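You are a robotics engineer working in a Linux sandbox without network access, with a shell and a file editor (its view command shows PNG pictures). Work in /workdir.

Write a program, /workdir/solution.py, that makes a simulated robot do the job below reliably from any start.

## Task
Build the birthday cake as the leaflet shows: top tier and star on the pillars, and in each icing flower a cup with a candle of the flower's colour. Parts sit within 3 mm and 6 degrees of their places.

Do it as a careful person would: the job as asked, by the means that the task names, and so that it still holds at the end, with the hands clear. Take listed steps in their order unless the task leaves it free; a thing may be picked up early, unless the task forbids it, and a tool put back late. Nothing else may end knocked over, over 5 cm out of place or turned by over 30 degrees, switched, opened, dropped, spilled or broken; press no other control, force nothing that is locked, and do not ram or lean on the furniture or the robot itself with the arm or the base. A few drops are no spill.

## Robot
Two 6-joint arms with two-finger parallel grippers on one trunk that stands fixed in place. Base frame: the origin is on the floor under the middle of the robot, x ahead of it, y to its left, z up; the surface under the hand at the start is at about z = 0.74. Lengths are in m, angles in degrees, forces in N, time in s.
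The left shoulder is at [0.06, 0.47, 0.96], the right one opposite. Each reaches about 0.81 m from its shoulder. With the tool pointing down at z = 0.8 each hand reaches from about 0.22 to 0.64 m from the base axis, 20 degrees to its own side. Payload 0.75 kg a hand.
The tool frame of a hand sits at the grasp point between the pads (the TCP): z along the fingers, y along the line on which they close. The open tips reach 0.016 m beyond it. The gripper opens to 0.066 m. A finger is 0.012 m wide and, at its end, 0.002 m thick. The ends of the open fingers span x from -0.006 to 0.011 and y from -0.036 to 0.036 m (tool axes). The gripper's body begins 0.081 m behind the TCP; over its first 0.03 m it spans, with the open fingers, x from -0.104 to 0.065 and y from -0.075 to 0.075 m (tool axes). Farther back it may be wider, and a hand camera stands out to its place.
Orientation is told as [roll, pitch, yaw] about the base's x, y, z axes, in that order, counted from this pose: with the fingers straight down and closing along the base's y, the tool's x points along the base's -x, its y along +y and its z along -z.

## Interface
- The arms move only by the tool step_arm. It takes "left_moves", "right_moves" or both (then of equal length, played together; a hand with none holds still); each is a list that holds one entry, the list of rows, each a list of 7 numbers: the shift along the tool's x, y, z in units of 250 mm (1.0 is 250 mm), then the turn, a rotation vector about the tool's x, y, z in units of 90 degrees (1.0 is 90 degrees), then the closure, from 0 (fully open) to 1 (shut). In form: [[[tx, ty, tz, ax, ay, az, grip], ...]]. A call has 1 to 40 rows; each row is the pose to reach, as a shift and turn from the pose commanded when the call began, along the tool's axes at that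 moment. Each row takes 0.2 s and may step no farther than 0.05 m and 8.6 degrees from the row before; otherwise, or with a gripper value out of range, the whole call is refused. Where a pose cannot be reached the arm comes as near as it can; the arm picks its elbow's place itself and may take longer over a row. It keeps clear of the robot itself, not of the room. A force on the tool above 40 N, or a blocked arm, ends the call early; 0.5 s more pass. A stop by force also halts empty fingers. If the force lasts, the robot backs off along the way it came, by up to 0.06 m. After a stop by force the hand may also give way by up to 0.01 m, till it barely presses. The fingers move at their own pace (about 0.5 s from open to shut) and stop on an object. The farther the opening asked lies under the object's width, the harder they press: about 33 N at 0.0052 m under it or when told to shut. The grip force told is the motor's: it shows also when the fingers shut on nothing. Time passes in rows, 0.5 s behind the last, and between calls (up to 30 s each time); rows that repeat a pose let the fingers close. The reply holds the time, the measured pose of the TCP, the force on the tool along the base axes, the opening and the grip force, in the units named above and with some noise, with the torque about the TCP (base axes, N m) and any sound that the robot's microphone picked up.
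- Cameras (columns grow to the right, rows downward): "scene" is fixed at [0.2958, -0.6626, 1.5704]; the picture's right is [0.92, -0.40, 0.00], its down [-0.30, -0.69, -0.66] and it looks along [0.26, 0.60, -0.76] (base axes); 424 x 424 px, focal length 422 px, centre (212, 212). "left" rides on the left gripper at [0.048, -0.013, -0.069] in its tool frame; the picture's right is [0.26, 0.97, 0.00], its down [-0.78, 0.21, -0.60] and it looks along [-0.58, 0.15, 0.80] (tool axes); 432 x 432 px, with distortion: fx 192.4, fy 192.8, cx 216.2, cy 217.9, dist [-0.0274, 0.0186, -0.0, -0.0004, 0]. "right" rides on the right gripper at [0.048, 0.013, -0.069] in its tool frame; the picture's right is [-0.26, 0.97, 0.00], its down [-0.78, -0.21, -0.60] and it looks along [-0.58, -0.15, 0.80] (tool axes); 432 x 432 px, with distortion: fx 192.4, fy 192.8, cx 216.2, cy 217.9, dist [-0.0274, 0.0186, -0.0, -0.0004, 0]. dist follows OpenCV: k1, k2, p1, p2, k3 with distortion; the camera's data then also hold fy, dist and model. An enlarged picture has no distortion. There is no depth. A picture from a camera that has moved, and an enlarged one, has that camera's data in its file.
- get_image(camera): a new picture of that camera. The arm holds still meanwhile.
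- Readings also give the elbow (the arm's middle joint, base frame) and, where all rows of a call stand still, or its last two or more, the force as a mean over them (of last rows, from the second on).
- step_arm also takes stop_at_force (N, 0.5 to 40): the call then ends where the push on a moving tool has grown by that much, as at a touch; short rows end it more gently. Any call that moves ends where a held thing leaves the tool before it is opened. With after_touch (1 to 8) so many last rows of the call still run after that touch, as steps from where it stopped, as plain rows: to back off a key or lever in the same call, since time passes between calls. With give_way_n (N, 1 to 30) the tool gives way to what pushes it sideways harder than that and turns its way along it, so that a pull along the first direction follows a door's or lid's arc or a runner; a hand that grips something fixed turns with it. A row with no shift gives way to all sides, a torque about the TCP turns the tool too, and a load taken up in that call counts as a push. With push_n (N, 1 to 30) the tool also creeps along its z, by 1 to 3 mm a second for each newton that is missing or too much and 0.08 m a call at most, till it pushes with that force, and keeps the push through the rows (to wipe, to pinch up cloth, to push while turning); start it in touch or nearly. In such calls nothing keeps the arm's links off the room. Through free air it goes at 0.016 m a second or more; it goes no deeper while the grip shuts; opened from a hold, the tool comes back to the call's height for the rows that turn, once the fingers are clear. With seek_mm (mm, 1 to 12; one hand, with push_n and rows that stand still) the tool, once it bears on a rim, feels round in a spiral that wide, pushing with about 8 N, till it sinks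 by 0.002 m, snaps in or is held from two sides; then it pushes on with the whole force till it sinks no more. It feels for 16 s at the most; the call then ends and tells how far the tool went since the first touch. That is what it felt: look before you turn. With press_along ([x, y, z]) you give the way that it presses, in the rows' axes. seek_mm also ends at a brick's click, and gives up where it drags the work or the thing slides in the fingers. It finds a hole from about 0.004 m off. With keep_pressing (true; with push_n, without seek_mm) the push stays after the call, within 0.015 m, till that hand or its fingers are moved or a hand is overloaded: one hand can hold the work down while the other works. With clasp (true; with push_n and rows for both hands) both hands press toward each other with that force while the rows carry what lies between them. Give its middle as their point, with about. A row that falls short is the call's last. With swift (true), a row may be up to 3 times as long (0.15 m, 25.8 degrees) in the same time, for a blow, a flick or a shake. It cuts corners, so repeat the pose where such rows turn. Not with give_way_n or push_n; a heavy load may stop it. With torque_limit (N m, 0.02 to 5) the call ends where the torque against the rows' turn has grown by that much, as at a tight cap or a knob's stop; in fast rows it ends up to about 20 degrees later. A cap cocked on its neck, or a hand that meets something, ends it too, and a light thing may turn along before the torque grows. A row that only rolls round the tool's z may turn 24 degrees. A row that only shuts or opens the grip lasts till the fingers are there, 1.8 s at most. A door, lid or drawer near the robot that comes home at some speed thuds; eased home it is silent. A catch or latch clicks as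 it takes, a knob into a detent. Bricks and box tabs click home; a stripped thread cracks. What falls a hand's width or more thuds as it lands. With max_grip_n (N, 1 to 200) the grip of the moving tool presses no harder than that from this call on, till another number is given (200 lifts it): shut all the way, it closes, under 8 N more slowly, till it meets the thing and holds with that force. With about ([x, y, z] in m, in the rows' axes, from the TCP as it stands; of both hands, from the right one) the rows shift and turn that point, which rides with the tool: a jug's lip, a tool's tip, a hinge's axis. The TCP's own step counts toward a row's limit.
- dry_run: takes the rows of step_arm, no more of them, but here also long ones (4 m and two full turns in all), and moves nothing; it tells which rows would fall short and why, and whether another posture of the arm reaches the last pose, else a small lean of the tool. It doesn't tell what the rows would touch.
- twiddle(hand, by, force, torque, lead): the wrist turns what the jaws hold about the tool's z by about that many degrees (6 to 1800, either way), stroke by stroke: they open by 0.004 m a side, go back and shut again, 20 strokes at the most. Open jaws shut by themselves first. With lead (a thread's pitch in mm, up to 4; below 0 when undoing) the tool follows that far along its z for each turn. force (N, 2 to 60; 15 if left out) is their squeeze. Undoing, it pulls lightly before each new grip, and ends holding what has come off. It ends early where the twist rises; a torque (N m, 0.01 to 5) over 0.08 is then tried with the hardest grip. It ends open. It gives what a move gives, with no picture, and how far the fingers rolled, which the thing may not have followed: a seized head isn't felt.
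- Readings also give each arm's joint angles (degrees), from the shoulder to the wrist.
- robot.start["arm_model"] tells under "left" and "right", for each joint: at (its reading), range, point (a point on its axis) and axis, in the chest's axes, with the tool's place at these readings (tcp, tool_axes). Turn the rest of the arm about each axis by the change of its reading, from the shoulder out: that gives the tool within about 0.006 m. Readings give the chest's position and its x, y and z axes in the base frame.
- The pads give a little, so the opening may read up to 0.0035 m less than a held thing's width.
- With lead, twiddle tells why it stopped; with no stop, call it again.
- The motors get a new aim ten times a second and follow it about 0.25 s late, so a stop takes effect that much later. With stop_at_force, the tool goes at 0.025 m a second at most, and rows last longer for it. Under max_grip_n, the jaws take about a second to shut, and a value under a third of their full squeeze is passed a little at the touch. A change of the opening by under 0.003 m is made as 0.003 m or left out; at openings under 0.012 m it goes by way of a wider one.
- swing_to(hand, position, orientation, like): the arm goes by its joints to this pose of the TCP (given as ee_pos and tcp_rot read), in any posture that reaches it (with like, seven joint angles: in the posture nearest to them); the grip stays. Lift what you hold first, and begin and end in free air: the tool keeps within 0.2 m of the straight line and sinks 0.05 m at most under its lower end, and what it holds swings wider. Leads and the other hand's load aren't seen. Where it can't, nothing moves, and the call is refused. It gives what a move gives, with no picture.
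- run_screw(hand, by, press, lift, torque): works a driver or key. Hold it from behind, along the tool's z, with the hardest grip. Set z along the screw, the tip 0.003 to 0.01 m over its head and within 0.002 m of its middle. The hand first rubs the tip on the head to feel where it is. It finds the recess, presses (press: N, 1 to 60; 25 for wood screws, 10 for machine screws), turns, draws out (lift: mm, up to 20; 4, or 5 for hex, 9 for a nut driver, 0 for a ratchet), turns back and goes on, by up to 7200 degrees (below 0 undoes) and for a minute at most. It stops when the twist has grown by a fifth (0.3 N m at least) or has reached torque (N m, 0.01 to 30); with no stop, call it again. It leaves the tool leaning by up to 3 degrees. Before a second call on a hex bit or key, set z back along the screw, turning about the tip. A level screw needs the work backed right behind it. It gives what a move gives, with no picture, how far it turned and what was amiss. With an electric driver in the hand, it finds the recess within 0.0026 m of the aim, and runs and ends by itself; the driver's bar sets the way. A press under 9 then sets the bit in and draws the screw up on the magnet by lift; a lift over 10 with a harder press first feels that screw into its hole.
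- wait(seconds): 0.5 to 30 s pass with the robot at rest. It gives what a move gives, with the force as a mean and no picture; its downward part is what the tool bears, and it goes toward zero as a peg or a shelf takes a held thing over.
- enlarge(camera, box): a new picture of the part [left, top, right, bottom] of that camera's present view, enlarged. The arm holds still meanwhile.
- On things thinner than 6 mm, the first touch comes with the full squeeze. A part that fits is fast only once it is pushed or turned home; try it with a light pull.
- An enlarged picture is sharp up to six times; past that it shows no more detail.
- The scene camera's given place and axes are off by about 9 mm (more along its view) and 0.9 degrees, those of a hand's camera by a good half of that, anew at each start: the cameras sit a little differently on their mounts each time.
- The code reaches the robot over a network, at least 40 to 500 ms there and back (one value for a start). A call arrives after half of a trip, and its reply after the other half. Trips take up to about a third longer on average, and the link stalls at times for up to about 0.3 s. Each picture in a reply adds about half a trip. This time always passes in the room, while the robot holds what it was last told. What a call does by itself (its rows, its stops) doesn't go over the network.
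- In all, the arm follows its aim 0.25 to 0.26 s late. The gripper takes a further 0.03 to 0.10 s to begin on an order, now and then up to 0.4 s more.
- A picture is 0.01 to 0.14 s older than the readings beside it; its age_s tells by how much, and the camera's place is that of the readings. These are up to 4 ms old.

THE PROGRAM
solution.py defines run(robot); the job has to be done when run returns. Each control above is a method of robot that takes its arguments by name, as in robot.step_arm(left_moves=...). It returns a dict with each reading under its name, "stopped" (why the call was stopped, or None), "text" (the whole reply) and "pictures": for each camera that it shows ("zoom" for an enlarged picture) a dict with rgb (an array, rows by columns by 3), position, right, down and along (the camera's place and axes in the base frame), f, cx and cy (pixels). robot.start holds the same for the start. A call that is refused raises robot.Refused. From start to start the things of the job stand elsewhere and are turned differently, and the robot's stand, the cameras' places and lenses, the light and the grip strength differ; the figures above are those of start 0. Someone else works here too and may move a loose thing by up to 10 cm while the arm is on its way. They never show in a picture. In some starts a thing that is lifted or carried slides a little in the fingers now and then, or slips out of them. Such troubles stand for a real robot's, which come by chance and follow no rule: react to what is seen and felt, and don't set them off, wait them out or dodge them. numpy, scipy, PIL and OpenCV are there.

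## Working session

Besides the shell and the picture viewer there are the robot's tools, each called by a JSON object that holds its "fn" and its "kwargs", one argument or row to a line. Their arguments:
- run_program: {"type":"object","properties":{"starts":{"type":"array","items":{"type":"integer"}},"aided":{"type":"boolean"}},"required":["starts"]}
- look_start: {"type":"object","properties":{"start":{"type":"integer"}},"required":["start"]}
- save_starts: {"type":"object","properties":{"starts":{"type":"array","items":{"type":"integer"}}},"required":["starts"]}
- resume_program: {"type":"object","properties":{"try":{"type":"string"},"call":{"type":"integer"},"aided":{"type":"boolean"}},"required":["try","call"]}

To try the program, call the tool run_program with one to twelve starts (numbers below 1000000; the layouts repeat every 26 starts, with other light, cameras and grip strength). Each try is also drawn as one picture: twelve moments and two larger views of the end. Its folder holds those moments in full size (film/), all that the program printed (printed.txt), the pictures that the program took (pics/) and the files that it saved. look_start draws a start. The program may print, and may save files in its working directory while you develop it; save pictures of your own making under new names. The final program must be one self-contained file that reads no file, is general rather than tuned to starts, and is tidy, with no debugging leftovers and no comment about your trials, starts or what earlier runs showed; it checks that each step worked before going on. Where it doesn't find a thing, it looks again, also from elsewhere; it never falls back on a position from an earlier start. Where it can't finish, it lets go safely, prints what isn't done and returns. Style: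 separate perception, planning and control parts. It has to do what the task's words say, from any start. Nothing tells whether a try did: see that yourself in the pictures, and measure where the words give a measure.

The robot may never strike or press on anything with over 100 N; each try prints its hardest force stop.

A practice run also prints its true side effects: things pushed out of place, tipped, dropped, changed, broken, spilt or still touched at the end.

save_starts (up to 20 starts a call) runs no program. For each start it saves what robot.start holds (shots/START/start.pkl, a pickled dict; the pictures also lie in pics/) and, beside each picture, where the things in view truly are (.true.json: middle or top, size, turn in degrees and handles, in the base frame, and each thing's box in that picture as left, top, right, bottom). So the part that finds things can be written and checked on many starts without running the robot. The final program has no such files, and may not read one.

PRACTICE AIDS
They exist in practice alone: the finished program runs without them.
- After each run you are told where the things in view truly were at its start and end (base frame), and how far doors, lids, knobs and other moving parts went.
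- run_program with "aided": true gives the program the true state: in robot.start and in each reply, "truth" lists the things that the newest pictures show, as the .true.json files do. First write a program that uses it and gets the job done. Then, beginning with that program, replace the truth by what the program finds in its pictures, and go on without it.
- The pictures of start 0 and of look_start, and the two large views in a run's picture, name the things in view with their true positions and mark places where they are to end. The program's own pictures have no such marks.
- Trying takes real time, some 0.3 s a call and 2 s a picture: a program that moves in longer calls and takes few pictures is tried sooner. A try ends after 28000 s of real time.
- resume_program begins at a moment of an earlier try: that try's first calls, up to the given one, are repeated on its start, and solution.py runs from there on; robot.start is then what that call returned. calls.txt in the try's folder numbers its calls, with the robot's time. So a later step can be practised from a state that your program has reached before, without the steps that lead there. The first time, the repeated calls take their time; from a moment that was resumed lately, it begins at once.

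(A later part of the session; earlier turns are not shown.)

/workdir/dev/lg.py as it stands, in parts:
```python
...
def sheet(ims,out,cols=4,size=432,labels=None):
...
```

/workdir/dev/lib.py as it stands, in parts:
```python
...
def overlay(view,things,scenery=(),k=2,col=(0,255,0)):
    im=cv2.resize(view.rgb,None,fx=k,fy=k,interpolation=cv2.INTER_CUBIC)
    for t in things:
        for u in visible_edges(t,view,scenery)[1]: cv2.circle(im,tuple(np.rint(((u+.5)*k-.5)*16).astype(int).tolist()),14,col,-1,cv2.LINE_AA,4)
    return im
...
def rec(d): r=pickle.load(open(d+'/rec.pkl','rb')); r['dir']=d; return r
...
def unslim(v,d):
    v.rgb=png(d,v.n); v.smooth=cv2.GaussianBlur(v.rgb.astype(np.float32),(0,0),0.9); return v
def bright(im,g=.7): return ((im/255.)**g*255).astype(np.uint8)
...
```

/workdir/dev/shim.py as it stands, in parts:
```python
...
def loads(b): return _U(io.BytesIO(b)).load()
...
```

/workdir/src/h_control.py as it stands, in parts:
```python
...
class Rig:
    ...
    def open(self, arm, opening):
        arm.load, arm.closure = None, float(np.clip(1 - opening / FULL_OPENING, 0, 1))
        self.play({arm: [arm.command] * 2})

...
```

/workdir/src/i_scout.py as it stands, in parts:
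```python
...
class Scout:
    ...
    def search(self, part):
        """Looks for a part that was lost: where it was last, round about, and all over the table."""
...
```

{"fn": "run_program", "kwargs": {
  "starts": [41,42,43,44,45,53,54,57]
}}

```text
start 41: the program ran to its end; ended at 1788 s after 1184 calls; force stops 0; side effects: none; picture: runs/030_start41/film.png
truly, at the start (base frame, m): iced birthday cake middle [0.461, -0.07, 0.781], turned 162.0 degrees; spiked pillar middle [0.38, -0.264, 0.789], turned -92.0 degrees; spiked pillar middle [0.44, -0.265, 0.789], turned -92.0 degrees; spiked pillar middle [0.378, -0.319, 0.789], turned -92.0 degrees; spiked pillar middle [0.438, -0.32, 0.789], turned -92.0 degrees; separator plate middle [0.554, -0.299, 0.774], turned -92.0 degrees; small top tier middle [0.431, -0.397, 0.784], turned -92.0 degrees; gold star topper middle [0.581, -0.4, 0.774], turned -92.0 degrees; candle cup middle [0.407, 0.108, 0.747], turned -36.0 degrees; pink striped candle middle [0.48, 0.315, 0.773], turned -90.0 degrees; candle cup middle [0.345, 0.25, 0.759], turned -90.0 degrees; blue striped candle middle [0.545, 0.25, 0.773], turned -90.0 degrees; candle cup middle [0.617, 0.199, 0.747], turned -83.0 degrees; yellow striped candle middle [0.48, 0.185, 0.773], turned -90.0 degrees; candle cup middle [0.601, 0.372, 0.747], turned 34.0 degrees; pink striped candle middle [0.545, 0.185, 0.773], turned -90.0 degrees
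truly, at the end (base frame, m): iced birthday cake middle [0.464, -0.072, 0.781], turned 166.0 degrees; spiked pillar middle [0.433, -0.09, 0.832], turned 35.0 degrees; spiked pillar middle [0.495, -0.053, 0.832], turned 78.0 degrees; spiked pillar middle [0.446, -0.04, 0.832], turned 43.0 degrees; spiked pillar middle [0.482, -0.103, 0.832], turned -149.0 degrees; separator plate middle [0.464, -0.071, 0.886], turned -104.0 degrees; small top tier middle [0.465, -0.071, 0.9], turned 110.0 degrees; gold star topper middle [0.463, -0.071, 0.938], turned 168.0 degrees; candle cup middle [0.481, -0.135, 0.821], turned -149.0 degrees; pink striped candle middle [0.401, -0.056, 0.855], turned 67.0 degrees; candle cup middle [0.4, -0.056, 0.821], turned 106.0 degrees; blue striped candle middle [0.51, -0.025, 0.855], turned 88.0 degrees; candle cup middle [0.418, -0.119, 0.821], turned -27.0 degrees; yellow striped candle middle [0.481, -0.135, 0.855], turned 0.0 degrees; candle cup middle [0.51, -0.024, 0.821], turned -8.0 degrees; pink striped candle middle [0.527, -0.087, 0.855], turned 128.0 degrees
# setbacks 9 undone []

calls 1184 pics 252 sim 1788 real 1494 in calls 1327

start 42: the program ran to its end; ended at 1520 s after 1190 calls; force stops 0; side effects: none; picture: runs/030_start42/film.png
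truly, at the start (base frame, m): iced birthday cake middle [0.443, -0.103, 0.781], turned -38.0 degrees; spiked pillar middle [0.359, -0.364, 0.789], turned -83.0 degrees; spiked pillar middle [0.419, -0.357, 0.789], turned -83.0 degrees; spiked pillar middle [0.365, -0.419, 0.789], turned -83.0 degrees; spiked pillar middle [0.425, -0.412, 0.789], turned -83.0 degrees; separator plate middle [0.536, -0.373, 0.774], turned -83.0 degrees; small top tier middle [0.429, -0.489, 0.784], turned -83.0 degrees; gold star topper middle [0.578, -0.469, 0.774], turned -83.0 degrees; candle cup middle [0.562, 0.017, 0.747], turned -165.0 degrees; pink striped candle middle [0.48, 0.265, 0.773], turned -90.0 degrees; candle cup middle [0.244, 0.173, 0.755], turned 122.0 degrees; blue striped candle middle [0.545, 0.2, 0.773], turned -90.0 degrees; candle cup middle [0.609, 0.286, 0.747], turned -104.0 degrees; yellow striped candle middle [0.48, 0.135, 0.773], turned -90.0 degrees; candle cup middle [0.339, 0.358, 0.747], turned -81.0 degrees; pink striped candle middle [0.545, 0.135, 0.773], turned -90.0 degrees
truly, at the end (base frame, m): iced birthday cake middle [0.459, -0.094, 0.781], turned -48.0 degrees; spiked pillar middle [0.457, -0.13, 0.832], turned 178.0 degrees; spiked pillar middle [0.496, -0.095, 0.832], turned -176.0 degrees; spiked pillar middle [0.422, -0.091, 0.832], turned -4.0 degrees; separator plate middle [0.46, -0.094, 0.886], turned -49.0 degrees; small top tier middle [0.46, -0.094, 0.9], turned 105.0 degrees; gold star topper middle [0.459, -0.093, 0.938], turned -46.0 degrees; candle cup middle [0.48, -0.031, 0.821], turned 58.0 degrees; pink striped candle middle [0.416, -0.045, 0.855], turned 52.0 degrees; candle cup middle [0.438, -0.156,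 0.821], turned -64.0 degrees; blue striped candle middle [0.524, -0.08, 0.855], turned 144.0 degrees; candle cup middle [0.395, -0.106, 0.821], turned -124.0 degrees; yellow striped candle middle [0.438, -0.155, 0.855], turned 33.0 degrees; candle cup middle [0.503, -0.143, 0.821], turned 56.0 degrees; pink striped candle middle [0.503, -0.142, 0.855], turned -39.0 degrees; candle cup middle [0.416, -0.045, 0.821], turned 85.0 degrees
# setbacks 4 undone []

calls 1190 pics 234 sim 1520 real 1341 in calls 1176

start 43: the program ran to its end; ended at 2030 s after 1311 calls; force stops 0; side effects: none; picture: runs/030_start43/film.png
truly, at the start (base frame, m): iced birthday cake middle [0.535, -0.097, 0.781], turned 179.0 degrees; spiked pillar middle [0.426, -0.398, 0.789], turned -81.0 degrees; spiked pillar middle [0.485, -0.389, 0.789], turned -81.0 degrees; spiked pillar middle [0.435, -0.453, 0.789], turned -81.0 degrees; spiked pillar middle [0.494, -0.443, 0.789], turned -81.0 degrees; separator plate middle [0.604, -0.401, 0.774], turned -81.0 degrees; small top tier middle [0.501, -0.52, 0.784], turned -81.0 degrees; gold star topper middle [0.649, -0.495, 0.774], turned -81.0 degrees; candle cup middle [0.51, 0.084, 0.759], turned -96.0 degrees; candle cup middle [0.445, 0.15, 0.759], turned -90.0 degrees; candle cup middle [0.384, 0.132, 0.747], turned -21.0 degrees; candle cup middle [0.35, 0.255, 0.755], turned 57.0 degrees; candle cup middle [0.52, 0.325, 0.747], turned -7.0 degrees; candle cup middle [0.558, 0.27, 0.747], turned -95.0 degrees
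truly, at the end (base frame, m): iced birthday cake middle [0.536, -0.099, 0.781], turned 175.0 degrees; spiked pillar middle [0.512, -0.071, 0.832], turned 36.0 degrees; spiked pillar middle [0.564, -0.075, 0.832], turned 24.0 degrees; spiked pillar middle [0.508, -0.122, 0.832], turned -156.0 degrees; spiked pillar middle [0.559, -0.127, 0.832], turned 150.0 degrees; separator plate middle [0.537, -0.1, 0.886], turned 175.0 degrees; small top tier middle [0.536, -0.1, 0.9], turned 128.0 degrees; gold star topper middle [0.537, -0.101, 0.938], turned -5.0 degrees; candle cup middle [0.509, -0.039, 0.821], turned 177.0 degrees; pink striped candle middle [0.469, -0.091, 0.855], turned 16.0 degrees; candle cup middle [0.564, -0.159, 0.821], turned -65.0 degrees; blue striped candle middle [0.501, -0.154, 0.855], turned 113.0 degrees; candle cup middle [0.471, -0.093, 0.821], turned 85.0 degrees; yellow striped candle middle [0.564, -0.159, 0.855], turned -135.0 degrees; candle cup middle [0.602, -0.105, 0.821], turned 160.0 degrees; pink striped candle middle [0.604, -0.107, 0.855], turned -173.0 degrees
# setbacks 14 undone []

calls 1311 pics 257 sim 2030 real 1600 in calls 1422

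start 44: the program ran to its end; ended at 1900 s after 1374 calls; force stops 0; side effects: none; picture: runs/030_start44/film.png
truly, at the start (base frame, m): iced birthday cake middle [0.452, -0.032, 0.781], turned -108.0 degrees; spiked pillar middle [0.303, -0.238, 0.789], turned -94.0 degrees; spiked pillar middle [0.363, -0.241, 0.789], turned -94.0 degrees; spiked pillar middle [0.299, -0.292, 0.789], turned -94.0 degrees; spiked pillar middle [0.359, -0.296, 0.789], turned -94.0 degrees; separator plate middle [0.475, -0.279, 0.774], turned -94.0 degrees; small top tier middle [0.349, -0.373, 0.784], turned -94.0 degrees; gold star topper middle [0.499, -0.38, 0.774], turned -94.0 degrees; candle cup middle [0.658, 0.362, 0.747], turned -70.0 degrees; pink striped candle middle [0.48, 0.365, 0.773], turned -90.0 degrees; candle cup middle [0.281, 0.307, 0.747], turned 140.0 degrees; blue striped candle middle [0.545, 0.3, 0.773], turned -90.0 degrees; candle cup middle [0.28, 0.396, 0.747], turned -176.0 degrees; yellow striped candle middle [0.48, 0.235, 0.773], turned -90.0 degrees; candle cup middle [0.595, 0.293, 0.747], turned 151.0 degrees; pink striped candle middle [0.545, 0.235, 0.773], turned -90.0 degrees
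truly, at the end (base frame, m): iced birthday cake middle [0.407, -0.029, 0.781], turned -105.0 degrees; spiked pillar middle [0.425, -0.061, 0.832], turned 4.0 degrees; spiked pillar middle [0.439, -0.011, 0.832], turned 60.0 degrees; spiked pillar middle [0.375, -0.048, 0.832], turned -5.0 degrees; spiked pillar middle [0.388, 0.002, 0.832], turned 30.0 degrees; separator plate middle [0.596, -0.063, 0.78], turned 81.0 degrees; small top tier middle [0.606, -0.052, 0.774], turned 144.0 degrees; candle cup middle [0.343, -0.046, 0.821], turned 59.0 degrees; pink striped candle middle [0.39, -0.093, 0.855], turned 173.0 degrees; candle cup middle [0.452, -0.076, 0.821], turned 29.0 degrees; blue striped candle middle [0.361, 0.017, 0.855], turned -143.0 degrees; candle cup middle [0.424, 0.035, 0.821], turned -55.0 degrees; yellow striped candle middle [0.47, -0.013, 0.855], turned -65.0 degrees; candle cup middle [0.47, -0.013, 0.821], turned 6.0 degrees; pink striped candle middle [0.424, 0.037, 0.855], turned 90.0 degrees; candle cup middle [0.361, 0.018, 0.821], turned -121.0 degrees
# setbacks 46 undone []

calls 1374 pics 254 sim 1900 real 1576 in calls 1297

start 45: the program ran to its end; ended at 2801 s after 1638 calls; force stops 1, the hardest at 40 N; side effects: none; picture: runs/030_start45/film.png
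truly, at the start (base frame, m): iced birthday cake middle [0.365, -0.113, 0.781], turned 164.0 degrees; spiked pillar middle [0.276, -0.437, 0.789], turned -69.0 degrees; spiked pillar middle [0.331, -0.415, 0.789], turned -69.0 degrees; spiked pillar middle [0.296, -0.488, 0.789], turned -69.0 degrees; spiked pillar middle [0.351, -0.466, 0.789], turned -69.0 degrees; separator plate middle [0.45, -0.401, 0.774], turned -68.0 degrees; small top tier middle [0.375, -0.54, 0.784], turned -69.0 degrees; gold star topper middle [0.514, -0.483, 0.774], turned -69.0 degrees; candle cup middle [0.244, 0.091, 0.747], turned -137.0 degrees; pink striped candle middle [0.43, 0.265, 0.773], turned -90.0 degrees; candle cup middle [0.518, 0.083, 0.747], turned -75.0 degrees; blue striped candle middle [0.495, 0.2, 0.773], turned -90.0 degrees; candle cup middle [0.59, 0.265, 0.755], turned 157.0 degrees; yellow striped candle middle [0.43, 0.135, 0.773], turned -90.0 degrees; candle cup middle [0.425, 0.019, 0.747], turned -129.0 degrees; pink striped candle middle [0.495, 0.135, 0.773], turned -90.0 degrees
truly, at the end (base frame, m): iced birthday cake middle [0.365, -0.113, 0.781], turned 164.0 degrees; spiked pillar middle [0.383, -0.145, 0.832], turned -124.0 degrees; spiked pillar middle [0.347, -0.081, 0.832], turned 46.0 degrees; spiked pillar middle [0.333, -0.131, 0.832], turned 59.0 degrees; separator plate middle [0.365, -0.112, 0.886], turned -16.0 degrees; small top tier middle [0.366, -0.112, 0.9], turned -84.0 degrees; gold star topper middle [0.365, -0.113, 0.938], turned 163.0 degrees; candle cup middle [0.382, -0.177, 0.821], turned -1.0 degrees; candle cup middle [0.429, -0.131, 0.821], turned 94.0 degrees; pink striped candle middle [0.429, -0.131,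 0.855], turned 3.0 degrees; blue striped candle middle [0.317, -0.159, 0.855], turned 103.0 degrees; yellow striped candle middle [0.38, -0.177, 0.839], turned -112.0 degrees; pink pillar board middle [0.403, -0.463, 0.75], turned -68.0 degrees; pink candle board middle [0.392, 0.201, 0.75], turned -90.0 degrees
   ! 747 step_arm stopped in row 4 (left hand): the force on the tool passed its limit at 40 N (the readings are from after the stop); the commanded pose is now the measured one ["left joints allow a turn about the tool's z of: [140.0, -200.0]", 'stops so far: 1, the hardest at 40 N', 'stopped in row 4 (left hand): the force on the tool passed its limit at 40 N (the readings are from after the stop); the commanded pose is now the measured one']
# setbacks 13 undone ['yellow candle']

calls 1638 pics 418 sim 2801 real 2035 in calls 1732

start 53: the program ran to its end; ended at 1241 s after 732 calls; force stops 0; side effects: none; picture: runs/030_start53/film.png
truly, at the start (base frame, m): iced birthday cake middle [0.509, 0.029, 0.781], turned 60.0 degrees; spiked pillar middle [0.381, -0.223, 0.789], turned -83.0 degrees; spiked pillar middle [0.441, -0.216, 0.789], turned -83.0 degrees; spiked pillar middle [0.388, -0.278, 0.789], turned -83.0 degrees; spiked pillar middle [0.447, -0.27, 0.789], turned -83.0 degrees; separator plate middle [0.558, -0.232, 0.774], turned -83.0 degrees; small top tier middle [0.451, -0.347, 0.784], turned -83.0 degrees; candle cup middle [0.361, 0.169, 0.747], turned -20.0 degrees; pink striped candle middle [0.53, 0.415, 0.773], turned -90.0 degrees; candle cup middle [0.419, 0.209, 0.747], turned 177.0 degrees; blue striped candle middle [0.595, 0.35, 0.773], turned -90.0 degrees; candle cup middle [0.54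, 0.159, 0.747], turned 178.0 degrees; yellow striped candle middle [0.53, 0.285, 0.773], turned -90.0 degrees; candle cup middle [0.338, 0.345, 0.747], turned 1.0 degrees; pink striped candle middle [0.595, 0.285, 0.773], turned -90.0 degrees; candle cup middle [0.33, 0.391, 0.747], turned 22.0 degrees
truly, at the end (base frame, m): iced birthday cake middle [0.509, 0.03, 0.781], turned 60.0 degrees; spiked pillar middle [0.545, 0.039, 0.832], turned 94.0 degrees; spiked pillar middle [0.179, 0.041, 0.055], turned 52.0 degrees; spiked pillar middle [0.519, -0.005, 0.832], turned 123.0 degrees; separator plate middle [0.557, -0.232, 0.774], turned -83.0 degrees; small top tier middle [0.45, -0.348, 0.784], turned -83.0 degrees; gold star topper middle [0.599, -0.328, 0.774], turned -83.0 degrees; candle cup middle [0.361, 0.169, 0.747], turned -20.0 degrees; pink striped candle middle [0.53, 0.415, 0.773], turned -90.0 degrees; candle cup middle [0.419, 0.209, 0.747], turned 177.0 degrees; blue striped candle middle [0.595, 0.35, 0.773], turned -90.0 degrees; candle cup middle [0.54, 0.159, 0.747], turned 178.0 degrees; yellow striped candle middle [0.53, 0.285, 0.773], turned -90.0 degrees; candle cup middle [0.338, 0.345, 0.747], turned 1.0 degrees; pink striped candle middle [0.595, 0.285, 0.773], turned -90.0 degrees; candle cup middle [0.33, 0.391, 0.747], turned 22.0 degrees
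   ! 373 step_arm None ["right joints allow a turn about the tool's z of: [290.0, -50.0]", 'heard: thud']
# setbacks 5 undone ['pillar', 'cup', 'cup', 'cup', 'cup', 'cup', 'cup', 'plate', 'tier', 'star', 'pink candle', 'pink candle', 'blue candle', 'blue candle', 'yellow candle', 'yellow candle']

calls 732 pics 254 sim 1241 real 965 in calls 763

start 54: the program ran to its end; ended at 1837 s after 1367 calls; force stops 3, the hardest at 40 N; side effects: none; picture: runs/030_start54/film.png
truly, at the start (base frame, m): iced birthday cake middle [0.392, -0.1, 0.781], turned 116.0 degrees; spiked pillar middle [0.373, -0.317, 0.789], turned -87.0 degrees; spiked pillar middle [0.433, -0.313, 0.789], turned -87.0 degrees; spiked pillar middle [0.376, -0.372, 0.789], turned -87.0 degrees; spiked pillar middle [0.436, -0.368, 0.789], turned -87.0 degrees; separator plate middle [0.55, -0.337, 0.774], turned -87.0 degrees; small top tier middle [0.436, -0.445, 0.784], turned -87.0 degrees; candle cup middle [0.528, 0.133, 0.747], turned 82.0 degrees; pink striped candle middle [0.48, 0.315, 0.773], turned -90.0 degrees; candle cup middle [0.392, 0.369, 0.747], turned -99.0 degrees; blue striped candle middle [0.545, 0.25, 0.773], turned -90.0 degrees; candle cup middle [0.412, 0.128, 0.747], turned 94.0 degrees; yellow striped candle middle [0.48, 0.185, 0.773], turned -90.0 degrees; candle cup middle [0.287, 0.195, 0.747], turned -165.0 degrees; pink striped candle middle [0.545, 0.185, 0.773], turned -90.0 degrees; candle cup middle [0.278, 0.301, 0.747], turned -35.0 degrees
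truly, at the end (base frame, m): iced birthday cake middle [0.392, -0.101, 0.781], turned 116.0 degrees; spiked pillar middle [0.357, -0.089, 0.832], turned 3.0 degrees; spiked pillar middle [0.404, -0.066, 0.832], turned -2.0 degrees; spiked pillar middle [0.38, -0.135, 0.832], turned -159.0 degrees; spiked pillar middle [0.427, -0.113, 0.832], turned -125.0 degrees; separator plate middle [0.393, -0.1, 0.886], turned -64.0 degrees; small top tier middle [0.393, -0.1, 0.9], turned -115.0 degrees; gold star topper middle [0.394, -0.1, 0.938], turned -65.0 degrees; candle cup middle [0.458, -0.105, 0.821], turned -5.0 degrees; pink striped candle middle [0.421, -0.16, 0.855], turned 117.0 degrees; candle cup middle [0.354, -0.155, 0.821], turned -5.0 degrees; blue striped candle middle [0.326, -0.096, 0.855], turned -165.0 degrees; candle cup middle [0.363, -0.042, 0.821], turned -166.0 degrees; yellow striped candle middle [0.354, -0.156, 0.855], turned 17.0 degrees; candle cup middle [0.326, -0.096, 0.821], turned 66.0 degrees; pink striped candle middle [0.363, -0.042, 0.855], turned 96.0 degrees
s z of: [10.0, -330.0]", 'stops so far: 2, the hardest at 40 N', 'stopped in row 8 (left hand): the force on the tool passed its limit at 40 N (the readings are from after the stop); the commanded pose is now the measured one']
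   ! 975 step_arm stopped in row 3 (left hand): the force on the tool passed its limit at 40 N (the readings are from after the stop); the commanded pose is now the measured one ["left joints allow a turn about the tool's z of: [30.0, -310.0]", 'stops so far: 3, the hardest at 40 N', 'stopped in row 3 (left hand): the force on the tool passed its limit at 40 N (the readings are from after the stop); the commanded pose is now the measured one']
# setbacks 22 undone []

calls 1367 pics 301 sim 1837 real 1573 in calls 1369

start 57: the program ran to its end; ended at 934 s after 635 calls; force stops 0; side effects: cake holder0 is still touched; picture: runs/030_start57/film.png
truly, at the start (base frame, m): iced birthday cake middle [0.394, 0.02, 0.781], turned 62.0 degrees; spiked pillar middle [0.269, -0.211, 0.789], turned -87.0 degrees; spiked pillar middle [0.328, -0.208, 0.789], turned -87.0 degrees; spiked pillar middle [0.272, -0.266, 0.789], turned -87.0 degrees; spiked pillar middle [0.332, -0.263, 0.789], turned -87.0 degrees; separator plate middle [0.445, -0.231, 0.774], turned -87.0 degrees; small top tier middle [0.331, -0.34, 0.784], turned -87.0 degrees; gold star topper middle [0.481, -0.329, 0.774], turned -87.0 degrees; candle cup middle [0.615, 0.409, 0.747], turned -61.0 degrees; pink striped candle middle [0.43, 0.415, 0.773], turned -90.0 degrees; candle cup middle [0.221, 0.505, 0.747], turned -160.0 degrees; blue striped candle middle [0.495, 0.35, 0.773], turned -90.0 degrees; candle cup middle [0.356, 0.472, 0.747], turned -88.0 degrees; yellow striped candle middle [0.43, 0.285, 0.773], turned -90.0 degrees; candle cup middle [0.553, 0.308, 0.747], turned 117.0 degrees; pink striped candle middle [0.495, 0.285, 0.773], turned -90.0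 degrees
truly, at the end (base frame, m): iced birthday cake middle [0.394, 0.02, 0.781], turned 62.0 degrees; spiked pillar middle [0.405, -0.015, 0.832], turned 27.0 degrees; spiked pillar middle [0.429, 0.031, 0.832], turned 54.0 degrees; spiked pillar middle [0.358, 0.009, 0.832], turned 30.0 degrees; spiked pillar middle [0.383, 0.054, 0.832], turned 20.0 degrees; separator plate middle [0.445, -0.231, 0.774], turned -87.0 degrees; small top tier middle [0.33, -0.339, 0.784], turned -87.0 degrees; gold star topper middle [0.48, -0.329, 0.774], turned -87.0 degrees; candle cup middle [0.383, -0.414, 1.112], turned 120.0 degrees; pink striped candle middle [0.43, 0.415, 0.773], turned -90.0 degrees; candle cup middle [0.221, 0.505, 0.747], turned -160.0 degrees; blue striped candle middle [0.495, 0.35, 0.773], turned -90.0 degrees; candle cup middle [0.356, 0.472, 0.747], turned -88.0 degrees; yellow striped candle middle [0.43, 0.285, 0.773], turned -90.0 degrees; candle cup middle [0.424, 0.078, 0.821], turned 14.0 degrees; pink striped candle middle [0.495, 0.285, 0.773], turned -90.0 degrees
# setbacks 46 undone ['cup', 'cup', 'cup', 'plate', 'tier', 'star', 'pink candle', 'pink candle', 'blue candle', 'blue candle', 'yellow candle', 'yellow candle']

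calls 635 pics 149 sim 934 real 752 in calls 626
```

```bash
cd /workdir; cat > dev/sb.sh <<'E'
#!/bin/bash
# setbacks of a run batch, grouped
for d in /workdir/runs/$1_start${2:-*}; do echo "== ${d##*start}: $(grep -a SETBACK $d/full.txt | sed 's/.*[^0-9]\([0-9]*\) SETBACK/\1/; s/ SETBACK//; s/\(.\{70\}\).*/\1/' | awk '{n=$1; $1=""; if($0==p){c++} else {if(p!="")printf "%s%s%s;", f,p,(c>1?" x"c:""); p=$0;f=n;c=1}} END{printf "%s%s%s", f,p,(c>1?" x"c:"")}')"; done
E
chmod +x dev/sb.sh; dev/sb.sh 030
```

```text
== 41: 197 the pillar did not go in x2;392 the cup did not go in x2;830 a candle could not be taken x4;1021 the blue candle did not go in
== 42: 507 the cup does not show well in the fingers x2;945 a candle could not be taken x2
== 43: 454 the cup did not go in x4;854 the tier did not go in;941 the pink candle did not go in;1038 the blue candle did not go in;1074 a candle could not be taken;1093 no free way for the left arm x6
== 44: 459 the cup does not show well in the fingers x5;915 the star did not go in;998 the cake is no longer where it was;1002 no free way for the left arm x2;1015 a candle is no longer where it was;1035 no free way for the left arm x3;1102 a candle could not be taken x2;1312 no free way for the right arm x31
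== 45: 417 the cup did not go in;605 the cup does not show well in the fingers;661 the cup could not be handed over;747 the arm was stopped: stopped in row 4 (left hand): the force on th;978 no free way for the left arm x3;991 a candle is no longer where it was;1011 no free way for the left arm;1119 no move was found that has room;1134 a candle is no longer where it was;1164 no move was found that has room;1256 a candle is not seen in its place
== 53: 240 the pillar did not go in x4;375 a pillar is no longer where it was
== 54: 289 the pillar did not go in;369 a cup could not be taken;431 the cup does not show well in the fingers;545 the arm was stopped: stopped in row 1 (left hand): the force on th;568 the cup does not show well in the fingers;745 the cake is no longer where it was x12;953 the arm was stopped: stopped in row 8 (left hand): the force on th;970 the cake is no longer where it was;975 the arm was stopped: stopped in row 3 (left hand): the force on th;1023 the tier does not show well in the fingers;1176 the pink candle did not go in
== 57: 454 the cup does not show well in the fingers x11;634 no move was found that has room x35
```

```bash
cd /workdir; cat > dev/lg.sh <<'E'
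#!/bin/bash
# lg.sh RUN START FIRST LAST [d]  : log lines between two calls; with d also the feed steps
python3 - "$@" <<'P'
import sys,re
run,start,a,b=sys.argv[1],sys.argv[2],int(sys.argv[3]),int(sys.argv[4])
for l in open(f'/workdir/runs/{int(run):03d}_start{start}/full.txt'):
    if l.startswith(('Setback','   !')): continue
    s=re.sub(r'(d: [^;]*; [0-9.e-]* |c: [^;]*; )','',l) if len(sys.argv)<6 else l
    m=re.search(r'(\d+) [a-zA-Z]',re.sub(r'^(@\d+ |[a-z]: [^;]*; ([0-9.e-]* (?=\d+ |[a-z]:))?|f: \[[^]]*\] )*','',l))
    if m and a<=int(m[1])<=b: print(re.sub(r'-0\.0\b','0',s).replace('0.0 ','0 ').replace('0.0;','0;')[:420].rstrip())
P
E
chmod +x dev/lg.sh; dev/lg.sh 30 41 175 225 d; echo; dev/lg.sh 30 53 225 380 d | grep -v "slid\|measure" | cut -c1-330
```

```text
d: -0.8 0.1 32.1; 0 d: 0.8 0.9 20.3; 0 d: -0.2 -1.6 8.4; 0 d: 0.2 -0.5 3.8; 0 d: 0.2 1.5 1.3; 0 d: 0 0.4 -1.3; 0 182 gripped pillar -0.2 -0.8 -1.5 / 0 0.4 -0.3; 0.0124
189 measure [0.84/276] 0 0 -0.1 / 0 0 0.1; [0.81/223] -0.2 0 0 / 0 0 -0.1;
189 slid -0.1 -0.1 0.5 / -0.1 0.3 0.2;
193 measure [0.83/313] -0.1 0 0 / 0 0 0.1; [0.92/222] 0.1 0 -0.2 / 0 0 -0.1;
193 slid -0.5 -0.1 -1.5 / 0.1 0.1 0.1;
193 aligned -2.0 -1.2 -7.4 / -0.1 0.1 0;
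197 SETBACK the pillar did not go in
@197 197 TRANSFER right pillar 496.4 -53.5 889.3; pillar 480 -101.9 821.8; 0.15 0
202 measure [0.85/273] 0 0 0 / 0 0 0.1; [0.92/327] 0 -0.1 0.1 / 0 0 0.1;
202 slid 0.5 0 1.2 / 0.1 -0.1 0.3;
206 measure [0.84/293] 0 0 -0.1 / 0 0 0.1; [0.93/331] -0.1 0.1 0.1 / 0 0 0;
206 slid 0 0.6 0.1 / 0.1 0.1 0.3;
206 aligned -0.9 0.5 -1.3 / 0 0.2 0.3;
d: -0.1 1.1 1.8; 0 d: -0.2 -0.4 -0.5; 0 d: -0.4 -0.3 36.7; 0 d: 0.3 0.2 32.3; 0 d: -0.7 -0.1 27.3; 0 d: 0.3 0.3 25.3; 1.33 d: 0.2 0.2 21.0; 0 d: 0.3 0 17.4; 0 d: 0.1 0.1 13.4; 0 d: -0.2 0.2 8.2; 0 d: -0.2 0 2.8; 0 d: 0.4 0.3 0.8; 0 d: 0.1 -0.1 -0.9; 0 219 in -1.87 0.1 -0.5 -1.9 / 0.7 0 0.5;
223 measure [0.90/344] 0.3 -0.7 -0.2 / 0.1 0.2 0.3; [0.94/268] 0.4 -0.3 -0.1 / 0 0 0.1;
223 sits -0.1 -0.4 -0.1; 0.14 0
@223 223 TRANSFER right pillar 442.2 -264.2 789.1; pillar 495.9 -52.6 821.9; 0.30 0

d: 0.9 -0.4 31.0; 0 d: -1.0 1.1 19.3; 0 d: 0.2 1.1 9.1; 0 d: -0.3 -1.2 3.3; 0 d: -1.5 0.1 0.3; 0 226 gripped pillar -1.1 0.5 0.3 / 0.3 -0.5 0; 0.0124
237 aligned 0.3 -2.0 -0.1 / -0.2 0.3 -0.2;
240 SETBACK the pillar did not go in
@240 240 TRANSFER right pillar 496.9 65.1 887.4; pillar 472.3 21.1 821.8; 0.15 0
249 aligned -0.6 -0.7 -3.0 / -0.3 0 -0.1;
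254 SETBACK the pillar did not go in
@254 254 TRANSFER right pillar 471.6 20.2 886.2; pillar 472.5 21.0 822.0; 0.15 0
261 aligned 0.1 -0.3 -2.3 / 0.3 -0.6 -0.1;
d: 0.4 -1.2 -0.9; 0 c: 0.4 0.4 3.1; c: 0 0.5 3.0; c: -0.2 0.2 2.7; d: 0.4 0.4 38.2; 2.12 d: -1.3 0.5 36.0; 3.18 d: -0.3 -0.5 31.2; 0.95 d: 0.2 -0.1 26.4; 0 d: -0.1 -0.3 22.9; 0 d: -0.3 -0.5 19.0; 0 d: 0.2 -0.3 16.5; 0.72 d: -0.3 -0.7 11.2; 0 d: 0.6 -0.4 9.0; 1.09 d: 0.8 0.2 5.1; 0.01016 d: 0.3 0.1 2.6; 0 d: 0.3 0.2 1.4; 0.45 d: 
282 sits -0.3 0.3 -0.2; 0.08918 0
@282 282 TRANSFER right pillar 446.4 -269.4 789.6; pillar 517.4 -4.6 822.0; 0.30 0
287 confirm [0.90/138] -0.1 -0.2 0.4 / 0 0.1 0.1;
d: 1.5 0.3 30.2; 0 d: 0.1 -0.4 17.6; 0 d: -0.1 0 8.4; 0 d: 1.3 0.9 3.9; 0 d: 0.8 0.4 0.6; 0 295 gripped pillar 0.3 0.1 0.9 / -0.3 0.4 0.2; 0.0128
307 aligned 0.1 -0.6 -6.1 / -0.3 0.4 -0.1;
310 SETBACK the pillar did not go in
@310 310 TRANSFER right pillar 516.0 -4.4 886.6; pillar 517.4 -4.7 821.9; 0.16 0
317 aligned 1.4 0.5 0.6 / 0.2 0 -0.2;
324 SETBACK the pillar did not go in
@324 324 TRANSFER right pillar 515.7 -5.8 884.1; pillar 517.3 -4.6 822.0; 0.16 0
331 aligned 0.1 0.5 -1.4 / -0.1 0 -0.1;
d: 0 -0.1 0.5; 0 d: -0.3 -0.6 36.5; 0 d: -0.9 -0.3 33.6; 0.17 d: 0 0.3 30.1; 0 d: -0.1 -0.3 26.5; 0 d: 0.3 0.1 24.8; 1.86 d: -0.6 -0.6 19.4; 0 d: -0.7 -0.4 13.6; 0 d: -0.1 0.2 9.1; 0 d: -0.1 0.1 4.2; 0 d: -0.1 -0.3 1.5; 0 d: 0.4 0.5 0.6; 0.27 343 in -0.44 0.8 0.7 -0.4 / -0.4 0.5 -0.3;
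347 sits 0.5 0.2 -0.2; 0.0574 0
@347 347 TRANSFER right pillar 386.9 -276.8 789.6; LAY 250.1 3.6 750; 0.67 0
353 confirm [0.89/120] -0.6 -0.3 0.1 / 0 0.1 -0.4;
d: 0 -2.4 29.4; 0 d: 1.5 1.8 16.9; 0 d: 0 -1.1 5.3; 0 d: 1.4 0.1 2.7; 0 d: 0 0.7 -1.8; 0 361 gripped pillar -0.4 0.4 -2.2 / 0.1 0.1 -0.3; 0.0128
d: -0.1 0.1 29.8; 0 d: 0.7 -0.2 19.5; 0 d: 3.0 2.3 8.2; 0 d: -1.1 -1.4 2.9; 0 d: 1.2 1.3 -0.9; 0 372 laid 1.3 1.5 -1.0 / -0.7 0.7 0.1;
375 confirm [0.13/242] -1.1 -0.6 0.4 / 0.2 0.6 1.1;
375 SETBACK a pillar is no longer where it was
```

```bash
cd /workdir; dev/lg.sh 30 57 415 475 | cut -c1-260; dev/lg.sh 30 44 425 465 | cut -c1-260; cd dev; cat show.py; python3 show.py 30:57 c440-462 3 400
```

```text
416 measure [0.84/253] 0 0 -0.1 / 0 0 0.2; [0.89/222] 0.3 0 0.2 / 0 0 0;
416 slid 0.1 -0.2 0.3 / -0.1 0.1 0.2;
420 measure [0.86/255] 0 0 0 / 0 0 0.2; [0.92/167] -0.2 0 -0.2 / 0 0 0;
420 slid -0.1 0.1 -0.3 / 0 0.1 0.5;
420 aligned -0.2 0.4 -1.1 / 0 0.2 0.4;
428 in -0.70 0.5 -0.4 -0.7 / 0.2 0.1 0.6;
432 measure [0.90/269] 0.2 0.1 -0.8 / 0.3 -0.1 0.6; [0.90/148] -0.1 0.3 -0.1 / 0 0 0;
432 sits 0.3 -0.2 -0.7; 0.24 0
@432 432 TRANSFER left cup 331.0 197.4 754.7; HAND 417.0 -16.9 1025.5; 0.61 1
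438 confirm [0.85/35] 0.1 -0.4 -0.2 / -0.2 0 -0.1;
445 gripped cup -0.3 -0.9 -0.2 / 0.2 0.2 0.2; 0.0029
454 offered [0.93/126] 0.2 0.3 -0.9 / 1.3 -0.3 0.2; [0.24/120] 0.5 4.6 -5.4 / 1.8 -0.2 0.6;
454 SETBACK the cup does not show well in the fingers
@454 454 TRANSFER left cup 416.8 -17.7 1024.5; HAND 417.1 -16.7 1025.7; 0.11 1
461 offered [0.92/121] -0.7 0.2 -0.3 / 2.0 -0.2 0.5; [0.21/115] 1.2 5.0 -6.0 / 1.0 -0.5 -0.6;
461 SETBACK the cup does not show well in the fingers
@461 461 TRANSFER left cup 416.9 -18.2 1023.8; HAND 417.1 -16.7 1025.7; 0.11 1
468 offered [0.93/126] 0.2 0.2 -0.7 / 1.0 -0.3 0.2; [0.26/122] 1.3 4.1 -4.8 / 1.7 0 1.0;
468 SETBACK the cup does not show well in the fingers
@468 468 TRANSFER left cup 416.6 -18.1 1024.0; HAND 417.1 -16.7 1025.7; 0.11 1
475 offered [0.90/122] -0.8 0.2 -0.2 / 1.9 -0.2 0.6; [0.34/121] 1.3 3.4 -3.9 / 2.8 -0.5 0;
475 SETBACK the cup does not show well in the fingers
@475 475 TRANSFER left cup 416.5 -18.0 1024.1; LAY 387.3 301.0 766.8; 0.69 1
425 measure [0.76/316] 0 -0.1 0 / -0.1 0 0; [0.85/244] 0 0.1 -0.2 / 0 0 0;
425 slid -0.2 -0.4 -0.6 / 0.4 -0.4 0;
425 aligned -0.7 -0.3 -3.0 / 0.6 -0.5 -0.2;
434 in -1.16 -0.1 -0.3 -1.2 / 0.6 -0.4 -0.6;
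438 measure [0.89/268] 0 0.1 -0.6 / 0 -0.2 0.7; [0.93/238] -0.1 0 0 / 0 0 0.1;
438 sits 0.1 0.1 -0.7; 0.19 0
@438 438 TRANSFER left cup 594.0 414.6 745.6; HAND 410.3 -9.4 1014.7; 0.81 2
443 confirm [0.89/136] -0.1 0.1 -1.2 / -0.2 1.7 -0.4;
450 gripped cup -0.3 -0.1 0.3 / -0.1 -0.9 -0.3; 0.0133
459 offered [0.67/197] -0.7 0.9 2.6 / 0 1.1 1.3; [0.36/69] 1.2 1.8 0.5 / -0.1 0.1 0.1;
459 SETBACK the cup does not show well in the fingers
@459 459 TRANSFER left cup 410.8 -9.3 1017.4; HAND 410.5 -9.6 1014.6; 0.15 2
from lib import *
# show.py run [start] first count [cols size]
a=sys.argv[1].split(':'); d=rdir(int(a[0]),a[1] if len(a)>1 else None); r=rec(d); M=[(n,loads(b)) for n,t,b in r['marks'] if t=='view']
sel=[i for s in sys.argv[2].split(',') for i in (range(*map(int,s.split('-'))) if '-' in s else [int(s)])] if sys.argv[2][0]!='c' else [i for i,(n,_) in enumerate(M) if int(sys.argv[2][1:].split('-')[0])<=n<=int(sys.argv[2].split('-')[-1].lstrip('c'))]
ims=[];lab=[]
F=_f=sorted(glob.glob(d+'/pics/*.png'))
for i in sel:
    if i>=len(M): break
    n,(tag,v,things)=M[i]; unslim(v,d); v.rgb=bright(v.rgb,.8)
    ims.append(overlay(v,[t for t in things if t.name in KINDS or t.name=='cake'],things)); lab.append(f'{i} call {n} {tag}')
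sheet(ims,'/workdir/pics/o.png',int(sys.argv[3]) if len(sys.argv)>3 else 3,int(sys.argv[4]) if len(sys.argv)>4 else 500,lab)
```

View /workdir/pics/o.png

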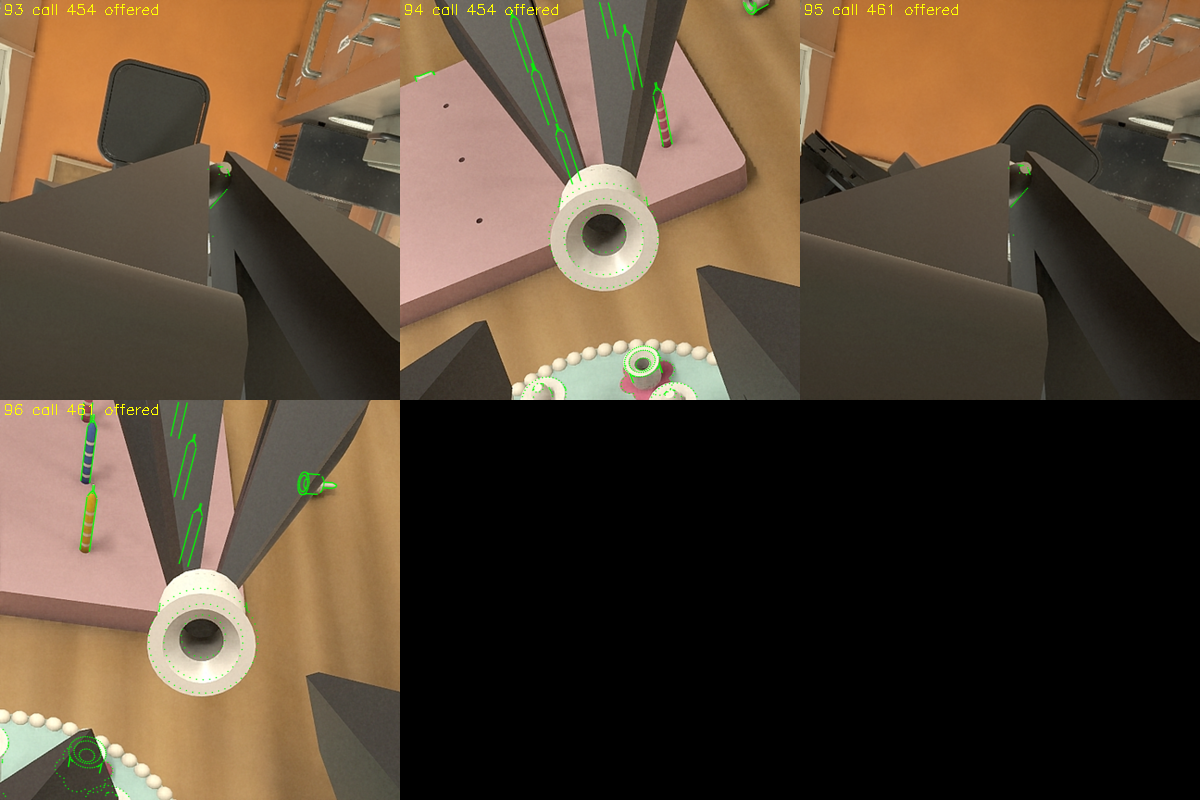

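```bash
cd /workdir; for s in 41 42 43 44 45 54; do echo == $s; grep -a -o "[0-9]* offered.*\|[0-9]* meet.*\|[0-9]* blocked.*" runs/030_start$s/full.txt | sed 's/-0\.0/0/g; s/0\.0 /0 /g' | awk '/meet/{printf "  >m %s %s %s / %s %s %s",$3,$4,$5,$7,$8,$9; next} {printf "\n%s",$0}' | cut -c1-170; echo; done | grep -v '^$'
```

```text
== 41
505 offered [0.82/133] 1.6 -0.6 0.4 / 1.6 -22.1 30.0; [0.76/69] -0.4 1.6 1.2 / -0.4 0 0.1;  >m 1.9 1.6 3.9 / -0.9 -4.3 5.9;
567 offered [0.86/170] -0.4 -0.4 0.5 / -4.9 0.7 0; [0.86/140] 0.6 0 0.6 / 0.2 0 0.1;  >m 0.3 5.0 5.1 / -4.5 0.3 -0.2;
828 blocked candle 2.8 -1.6 7.6 / -0.2 -0.1 0.5;
913 blocked candle 2.1 -1.3 14.4 / -0.4 -1.0 0.2;
932 blocked candle 1.7 0.7 7.5 / -0.1 -1.5 0.8;
950 blocked candle 1.6 -0.7 5.6 / -0.1 0 0;
1106 offered [0.76/139] -0.5 -0.2 -0.8 / -0.2 0.1 0.0; [0.69/133] 0.4 1.6 -0.7 / -0.1 -0.1 0.1;  >m -0.7 2.2 -3.3 / 0 0.2 0.2;
== 42
452 offered [0.88/249] 0 0.3 0.6 / -2.0 -0.6 0.2; [0.43/111] -0.8 -0.1 -0.1 / 0 0.1 0.2;  >m -0.3 2.3 6.0 / -2.1 -0.3 0.3;
507 offered [0.92/129] -0.1 -0.2 -0.8 / 0.9 -0.3 0.1; [0.36/115] 0.1 2.3 0.2 / -0.1 -0.2 -0.3;
515 offered [0.90/129] -0.2 -1.0 -0.6 / 0.7 -0.4 -0.1; [0.34/116] -0.8 3.6 -0.1 / 0.1 -0.5 -0.9;
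522 offered [0.90/131] -0.1 -0.8 -0.7 / 1.1 -0.6 -0.2; [0.59/117] 0.1 1.2 1.2 / 0.2 -0.1 0;  >m 0 1.0 0.6 / 1.8 -0.7 -0.3;
580 offered [0.90/188] 1.4 -1.9 -1.9 / -1.8 -1.9 0.0; [0.44/53] -1.2 4.5 1.9 / -0.2 -0.2 -0.1;  >m 1.0 5.1 3.2 / -1.7 -7.7 7.9;
888 offered [0.78/133] -0.3 0 -1.5 / 1.3 0 -0.3; [0.78/124] -1.2 0.8 -0.5 / 0.8 0.1 -0.3;  >m -1.3 1.7 -6.4 / 2.3 0.6 -0.6;
943 blocked candle 0.4 0.2 6.0 / -1.0 -0.1 0.9;
963 blocked candle 1.0 -1.7 6.3 / -0.9 -0.2 0.7;
== 43
495 offered [0.89/126] 0.4 -0.7 0.7 / -0.2 -0.5 -0.1; [0.41/110] -3.1 -0.4 -0.2 / 0 -0.2 -0.2;  >m -3.1 1.8 4.9 / -0.7 -1.0 -0.4;
760 offered [0.87/148] -1.1 -1.5 -0.7 / 0.1 0.1 0.5; [0.66/125] 1.4 1.0 0.3 / 0.2 -0.2 -0.3;  >m 2.8 0 0.1 / 0.5 0.2 0.2;
980 offered [0.87/277] 0.7 -1.3 0.3 / -1.9 -1.1 0.1; [0.78/121] 1.4 -1.1 -0.7 / 0.1 -0.3 0.1;  >m -0.3 -0.2 1.5 / -1.6 -1.0 0.1;
1072 blocked candle 0.9 -1.2 6.3 / -0.8 -1.7 -0.2;
1232 offered [0.76/250] 0.2 -1.2 0.1 / -0.1 -0.1 0.1; [0.81/126] -0.5 2.7 -1.4 / 0.8 0 -0.1;  >m -2.3 1.7 -0.4 / 0.5 0.1 -0.4;
== 44
459 offered [0.67/197] -0.7 0.9 2.6 / 0 1.1 1.3; [0.36/69] 1.2 1.8 0.5 / -0.1 0.1 0.1;
466 offered [0.69/201] -1.1 1.4 2.8 / -1.5 14.6 -18.5; [0.26/66] 2.0 1.4 0.2 / -0.1 0.1 0.1;
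473 offered [0.69/200] -1.1 1.8 2.9 / 0.4 0.7 0.4; [0.38/67] 1.5 1.1 0.1 / -0.1 0.2 0.1;
480 offered [0.66/205] -1.0 0.6 2.1 / -1.0 0.1 0.4; [0.36/70] 2.0 1.6 1.1 / -0.2 0.1 0.1;
510 offered [0.87/144] -0.5 -1.3 1.2 / -0.8 -0.6 -0.6; [0.16/111] 0.7 3.7 -2.5 / 0.4 -0.5 -0.3;
518 offered [0.85/139] -0.5 -1.5 1.7 / 0 -0.5 -0.2; [0.89/107] -0.2 -0.4 0.3 / 0.1 0 0.1;  >m -0.2 -0.4 4.7 / 0.1 -0.3 0.2;
571 offered [0.86/140] 0.2 -1.2 1.5 / -1.3 0.4 0.7; [0.90/107] -0.2 -0.4 0.5 / 0.2 0 0.0;  >m 1.8 -0.7 5.8 / -1.2 0 0.4;
625 offered [0.66/165] 1.9 4.2 1.5 / -0.1 -2.2 -0.5; [0.40/51] -1.8 1.4 2.9 / 0.2 -0.6 -0.5;  >m -3.5 5.8 5.8 / -0.1 -2.6 -0.7;
761 offered [0.55/184] 0.5 0.7 1.5 / -1.5 8.1 -16.3; [0.44/57] -2.7 3.1 1.8 / -0.8 0.1 0.0;  >m -8.1 3.7 5.7 / -2.6 2.5 -8.2;
1100 blocked candle 1.3 -0.5 5.5 / -0.6 -0.4 0.3;
1119 blocked candle 0.7 -1.3 4.9 / -0.4 -0.3 0.6;
1193 offered [0.91/160] -0.4 -0.6 -1.2 / -0.3 -0.1 0.1; [0.90/145] -0.2 0.9 0.6 / 0.4 0 -0.1;  >m -1.2 2.2 -1.6 / 0.4 0.4 0.1;
== 45
462 offered [0.49/220] 1.4 -0.4 2.3 / -0.6 1.8 1.5; [0.49/71] 1.3 2.5 2.1 / -0.4 -0.1 0.2;  >m 4.8 4.4 7.7 / -0.7 1.9 1.9;
523 offered [0.46/143] 4.9 7.5 0.9 / 12.8 -10.2 25.7; [0.43/95] -1.1 0.9 -1.2 / -0.5 -0.1 0.3;  >m 7.0 9.4 3.3 / -1.4 1.1 1.7;
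527 offered [0.52/144] 1.9 -1.3 -0.1 / 0.5 -1.5 -0.9; [0.46/78] -1.9 2.8 -1.0 / -0.1 0.6 0.3;  >m 4.5 -0.6 -3.7 / 4.8 -4.7 7.5;
587 offered [0.89/128] 0.7 -1.1 0.2 / 0.5 0.1 0.3; [0.43/110] 1.9 1.5 1.3 / 0 0.1 0.3;  >m 1.3 2.2 4.1 / 1.2 -0.1 0.9;
652 offered [0.90/204] 2.4 1.7 1.5 / 0.3 -27.7 23.5; [0.41/62] -3.0 1.4 1.2 / 0 -0.1 -0.2;  >m -1.6 5.0 5.4 / -0.7 3.1 -2.4;
658 blocked cup 4.4 -6.1 3.7 / 0.8 0.1 -1.0;
692 offered [0.67/183] 1.8 2.6 1.8 / -3.1 18.4 -28.7; [0.40/54] -3.5 3.2 0.8 / -0.2 -0.3 -0.2;  >m -7.3 7.5 6.2 / -2.0 6.3 -12.7;
696 offered [0.69/181] 3.8 -2.8 -0.5 / -0.2 -12.5 14.9; [0.46/61] -2.1 1.7 0 / -0.2 -0.2 -0.2;  >m -0.4 0.1 2.3 / -0.9 -1.6 -1.9;
1097 offered [0.90/221] -1.1 0.3 -1.2 / 1.2 0.6 -0.7; [0.90/88] 1.2 0.6 -0.7 / -0.1 -0.3 0.6;  >m 0.4 0.7 2.9 / 1.0 -0.1 -0.3;
1203 offered [0.88/178] -3.1 -0.3 2.1 / 0.7 0.5 1.2; [0.86/100] 2.1 -1.6 0.2 / 0 0 0;  >m -3.6 -6.1 21.1 / -0.5 -23.7 -5.3;
1207 offered [0.89/164] 1.0 -0.6 -0.8 / -0.5 -0.2 -0.8; [0.90/83] -0.6 -0.5 1.3 / 0.1 0.2 0.5;  >m -0.1 -2.2 -0.8 / -0.8 0.1 -0.3;
== 54
367 blocked cup 1.6 0 4.0 / -0.3 -0.3 0.2;
431 offered [0.82/168] 0.4 0.1 0.2 / 0.7 0.6 1.8; [0.30/71] 0.2 2.7 1.1 / -0.2 -0.1 0;
438 offered [0.80/214] 0.5 -0.6 -1.3 / 1.2 0.6 1.9; [0.52/87] -0.7 1.5 0.7 / -0.1 -0.1 0.0;  >m 2.4 1.0 -1.5 / 1.3 0.6 1.8;
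493 offered [0.61/194] 0.5 -2.0 -0.4 / -5.5 12.6 -18.0; [0.42/87] -1.2 -0.2 0 / 0.1 0 0;  >m -0.5 0.7 4.8 / -3.9 1.8 -1.8;
568 offered [0.85/189] 0.4 -0.6 0.6 / -7.6 -6.1 -3.7; [0.32/64] -1.3 4.0 -0.3 / 0 -0.3 -0.2;
575 offered [0.65/193] 0 -1.1 0.1 / -7.1 -5.7 -4.9; [0.87/70] 1.1 2.1 2.1 / -0.6 0.2 0.2;  >m -1.1 0.4 -0.2 / 6.2 -0.7 -1.7;
631 offered [0.56/189] 0.5 0.8 1.2 / 0 0.3 2.2; [0.79/67] -1.6 1.9 1.2 / -0.4 -0.2 0;  >m -1.5 1.1 4.2 / -1.1 5.9 -6.0;
689 offered [0.73/164] -0.5 -0.7 -0.8 / -4.4 0.5 2.0; [0.77/68] -0.8 1.8 1.2 / -0.5 -0.1 0.1;  >m -1.5 5.1 6.4 / -5.3 0.9 2.3;
1146 offered [0.91/265] 0.8 -0.5 -1.1 / 0.2 -0.6 0.6; [0.92/137] -0.2 0.7 0.4 / 0.2 0.1 -0.3;  >m -3.4 -5.4 -1.2 / 0.7 -0.5 0.5;
```

```bash
cd /workdir/dev; cat > t32.py <<'E'
from lib import *
def cases(run,tag):
    for d in sorted(glob.glob(f'/workdir/runs/{run:03d}_start*')):
        r=rec(d); M=[(n,loads(b)) for n,t,b in r['marks'] if t=='view']; M=[(n,m) for n,m in M if m[0]==tag]
        for (n,(_,v1,th)),(_,(_,v2,_)) in zip(M[::2],M[1::2]):
            yield int(d.split('start')[1]),n,[unslim(v1,d),unslim(v2,d)],th
def tool_of(view,index):
    return [t for t in view.occluders if t.name=='palm'][index].pose
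if __name__=='__main__':
    ims=[];lab=[]
    for s,n,V,th in cases(30,'offered'):
        if (s,n) in ((44,459),(45,462),(45,523),(54,493),(44,761),(45,692)):
            for v in V: v.rgb=bright(v.rgb,.8); ims.append(overlay(v,[th[-1]],[])); lab.append(f'{s} {n}')
    sheet(ims,'/workdir/pics/o.png',4,380,lab)
E
python3 t32.py
```

```text
(no output)
```

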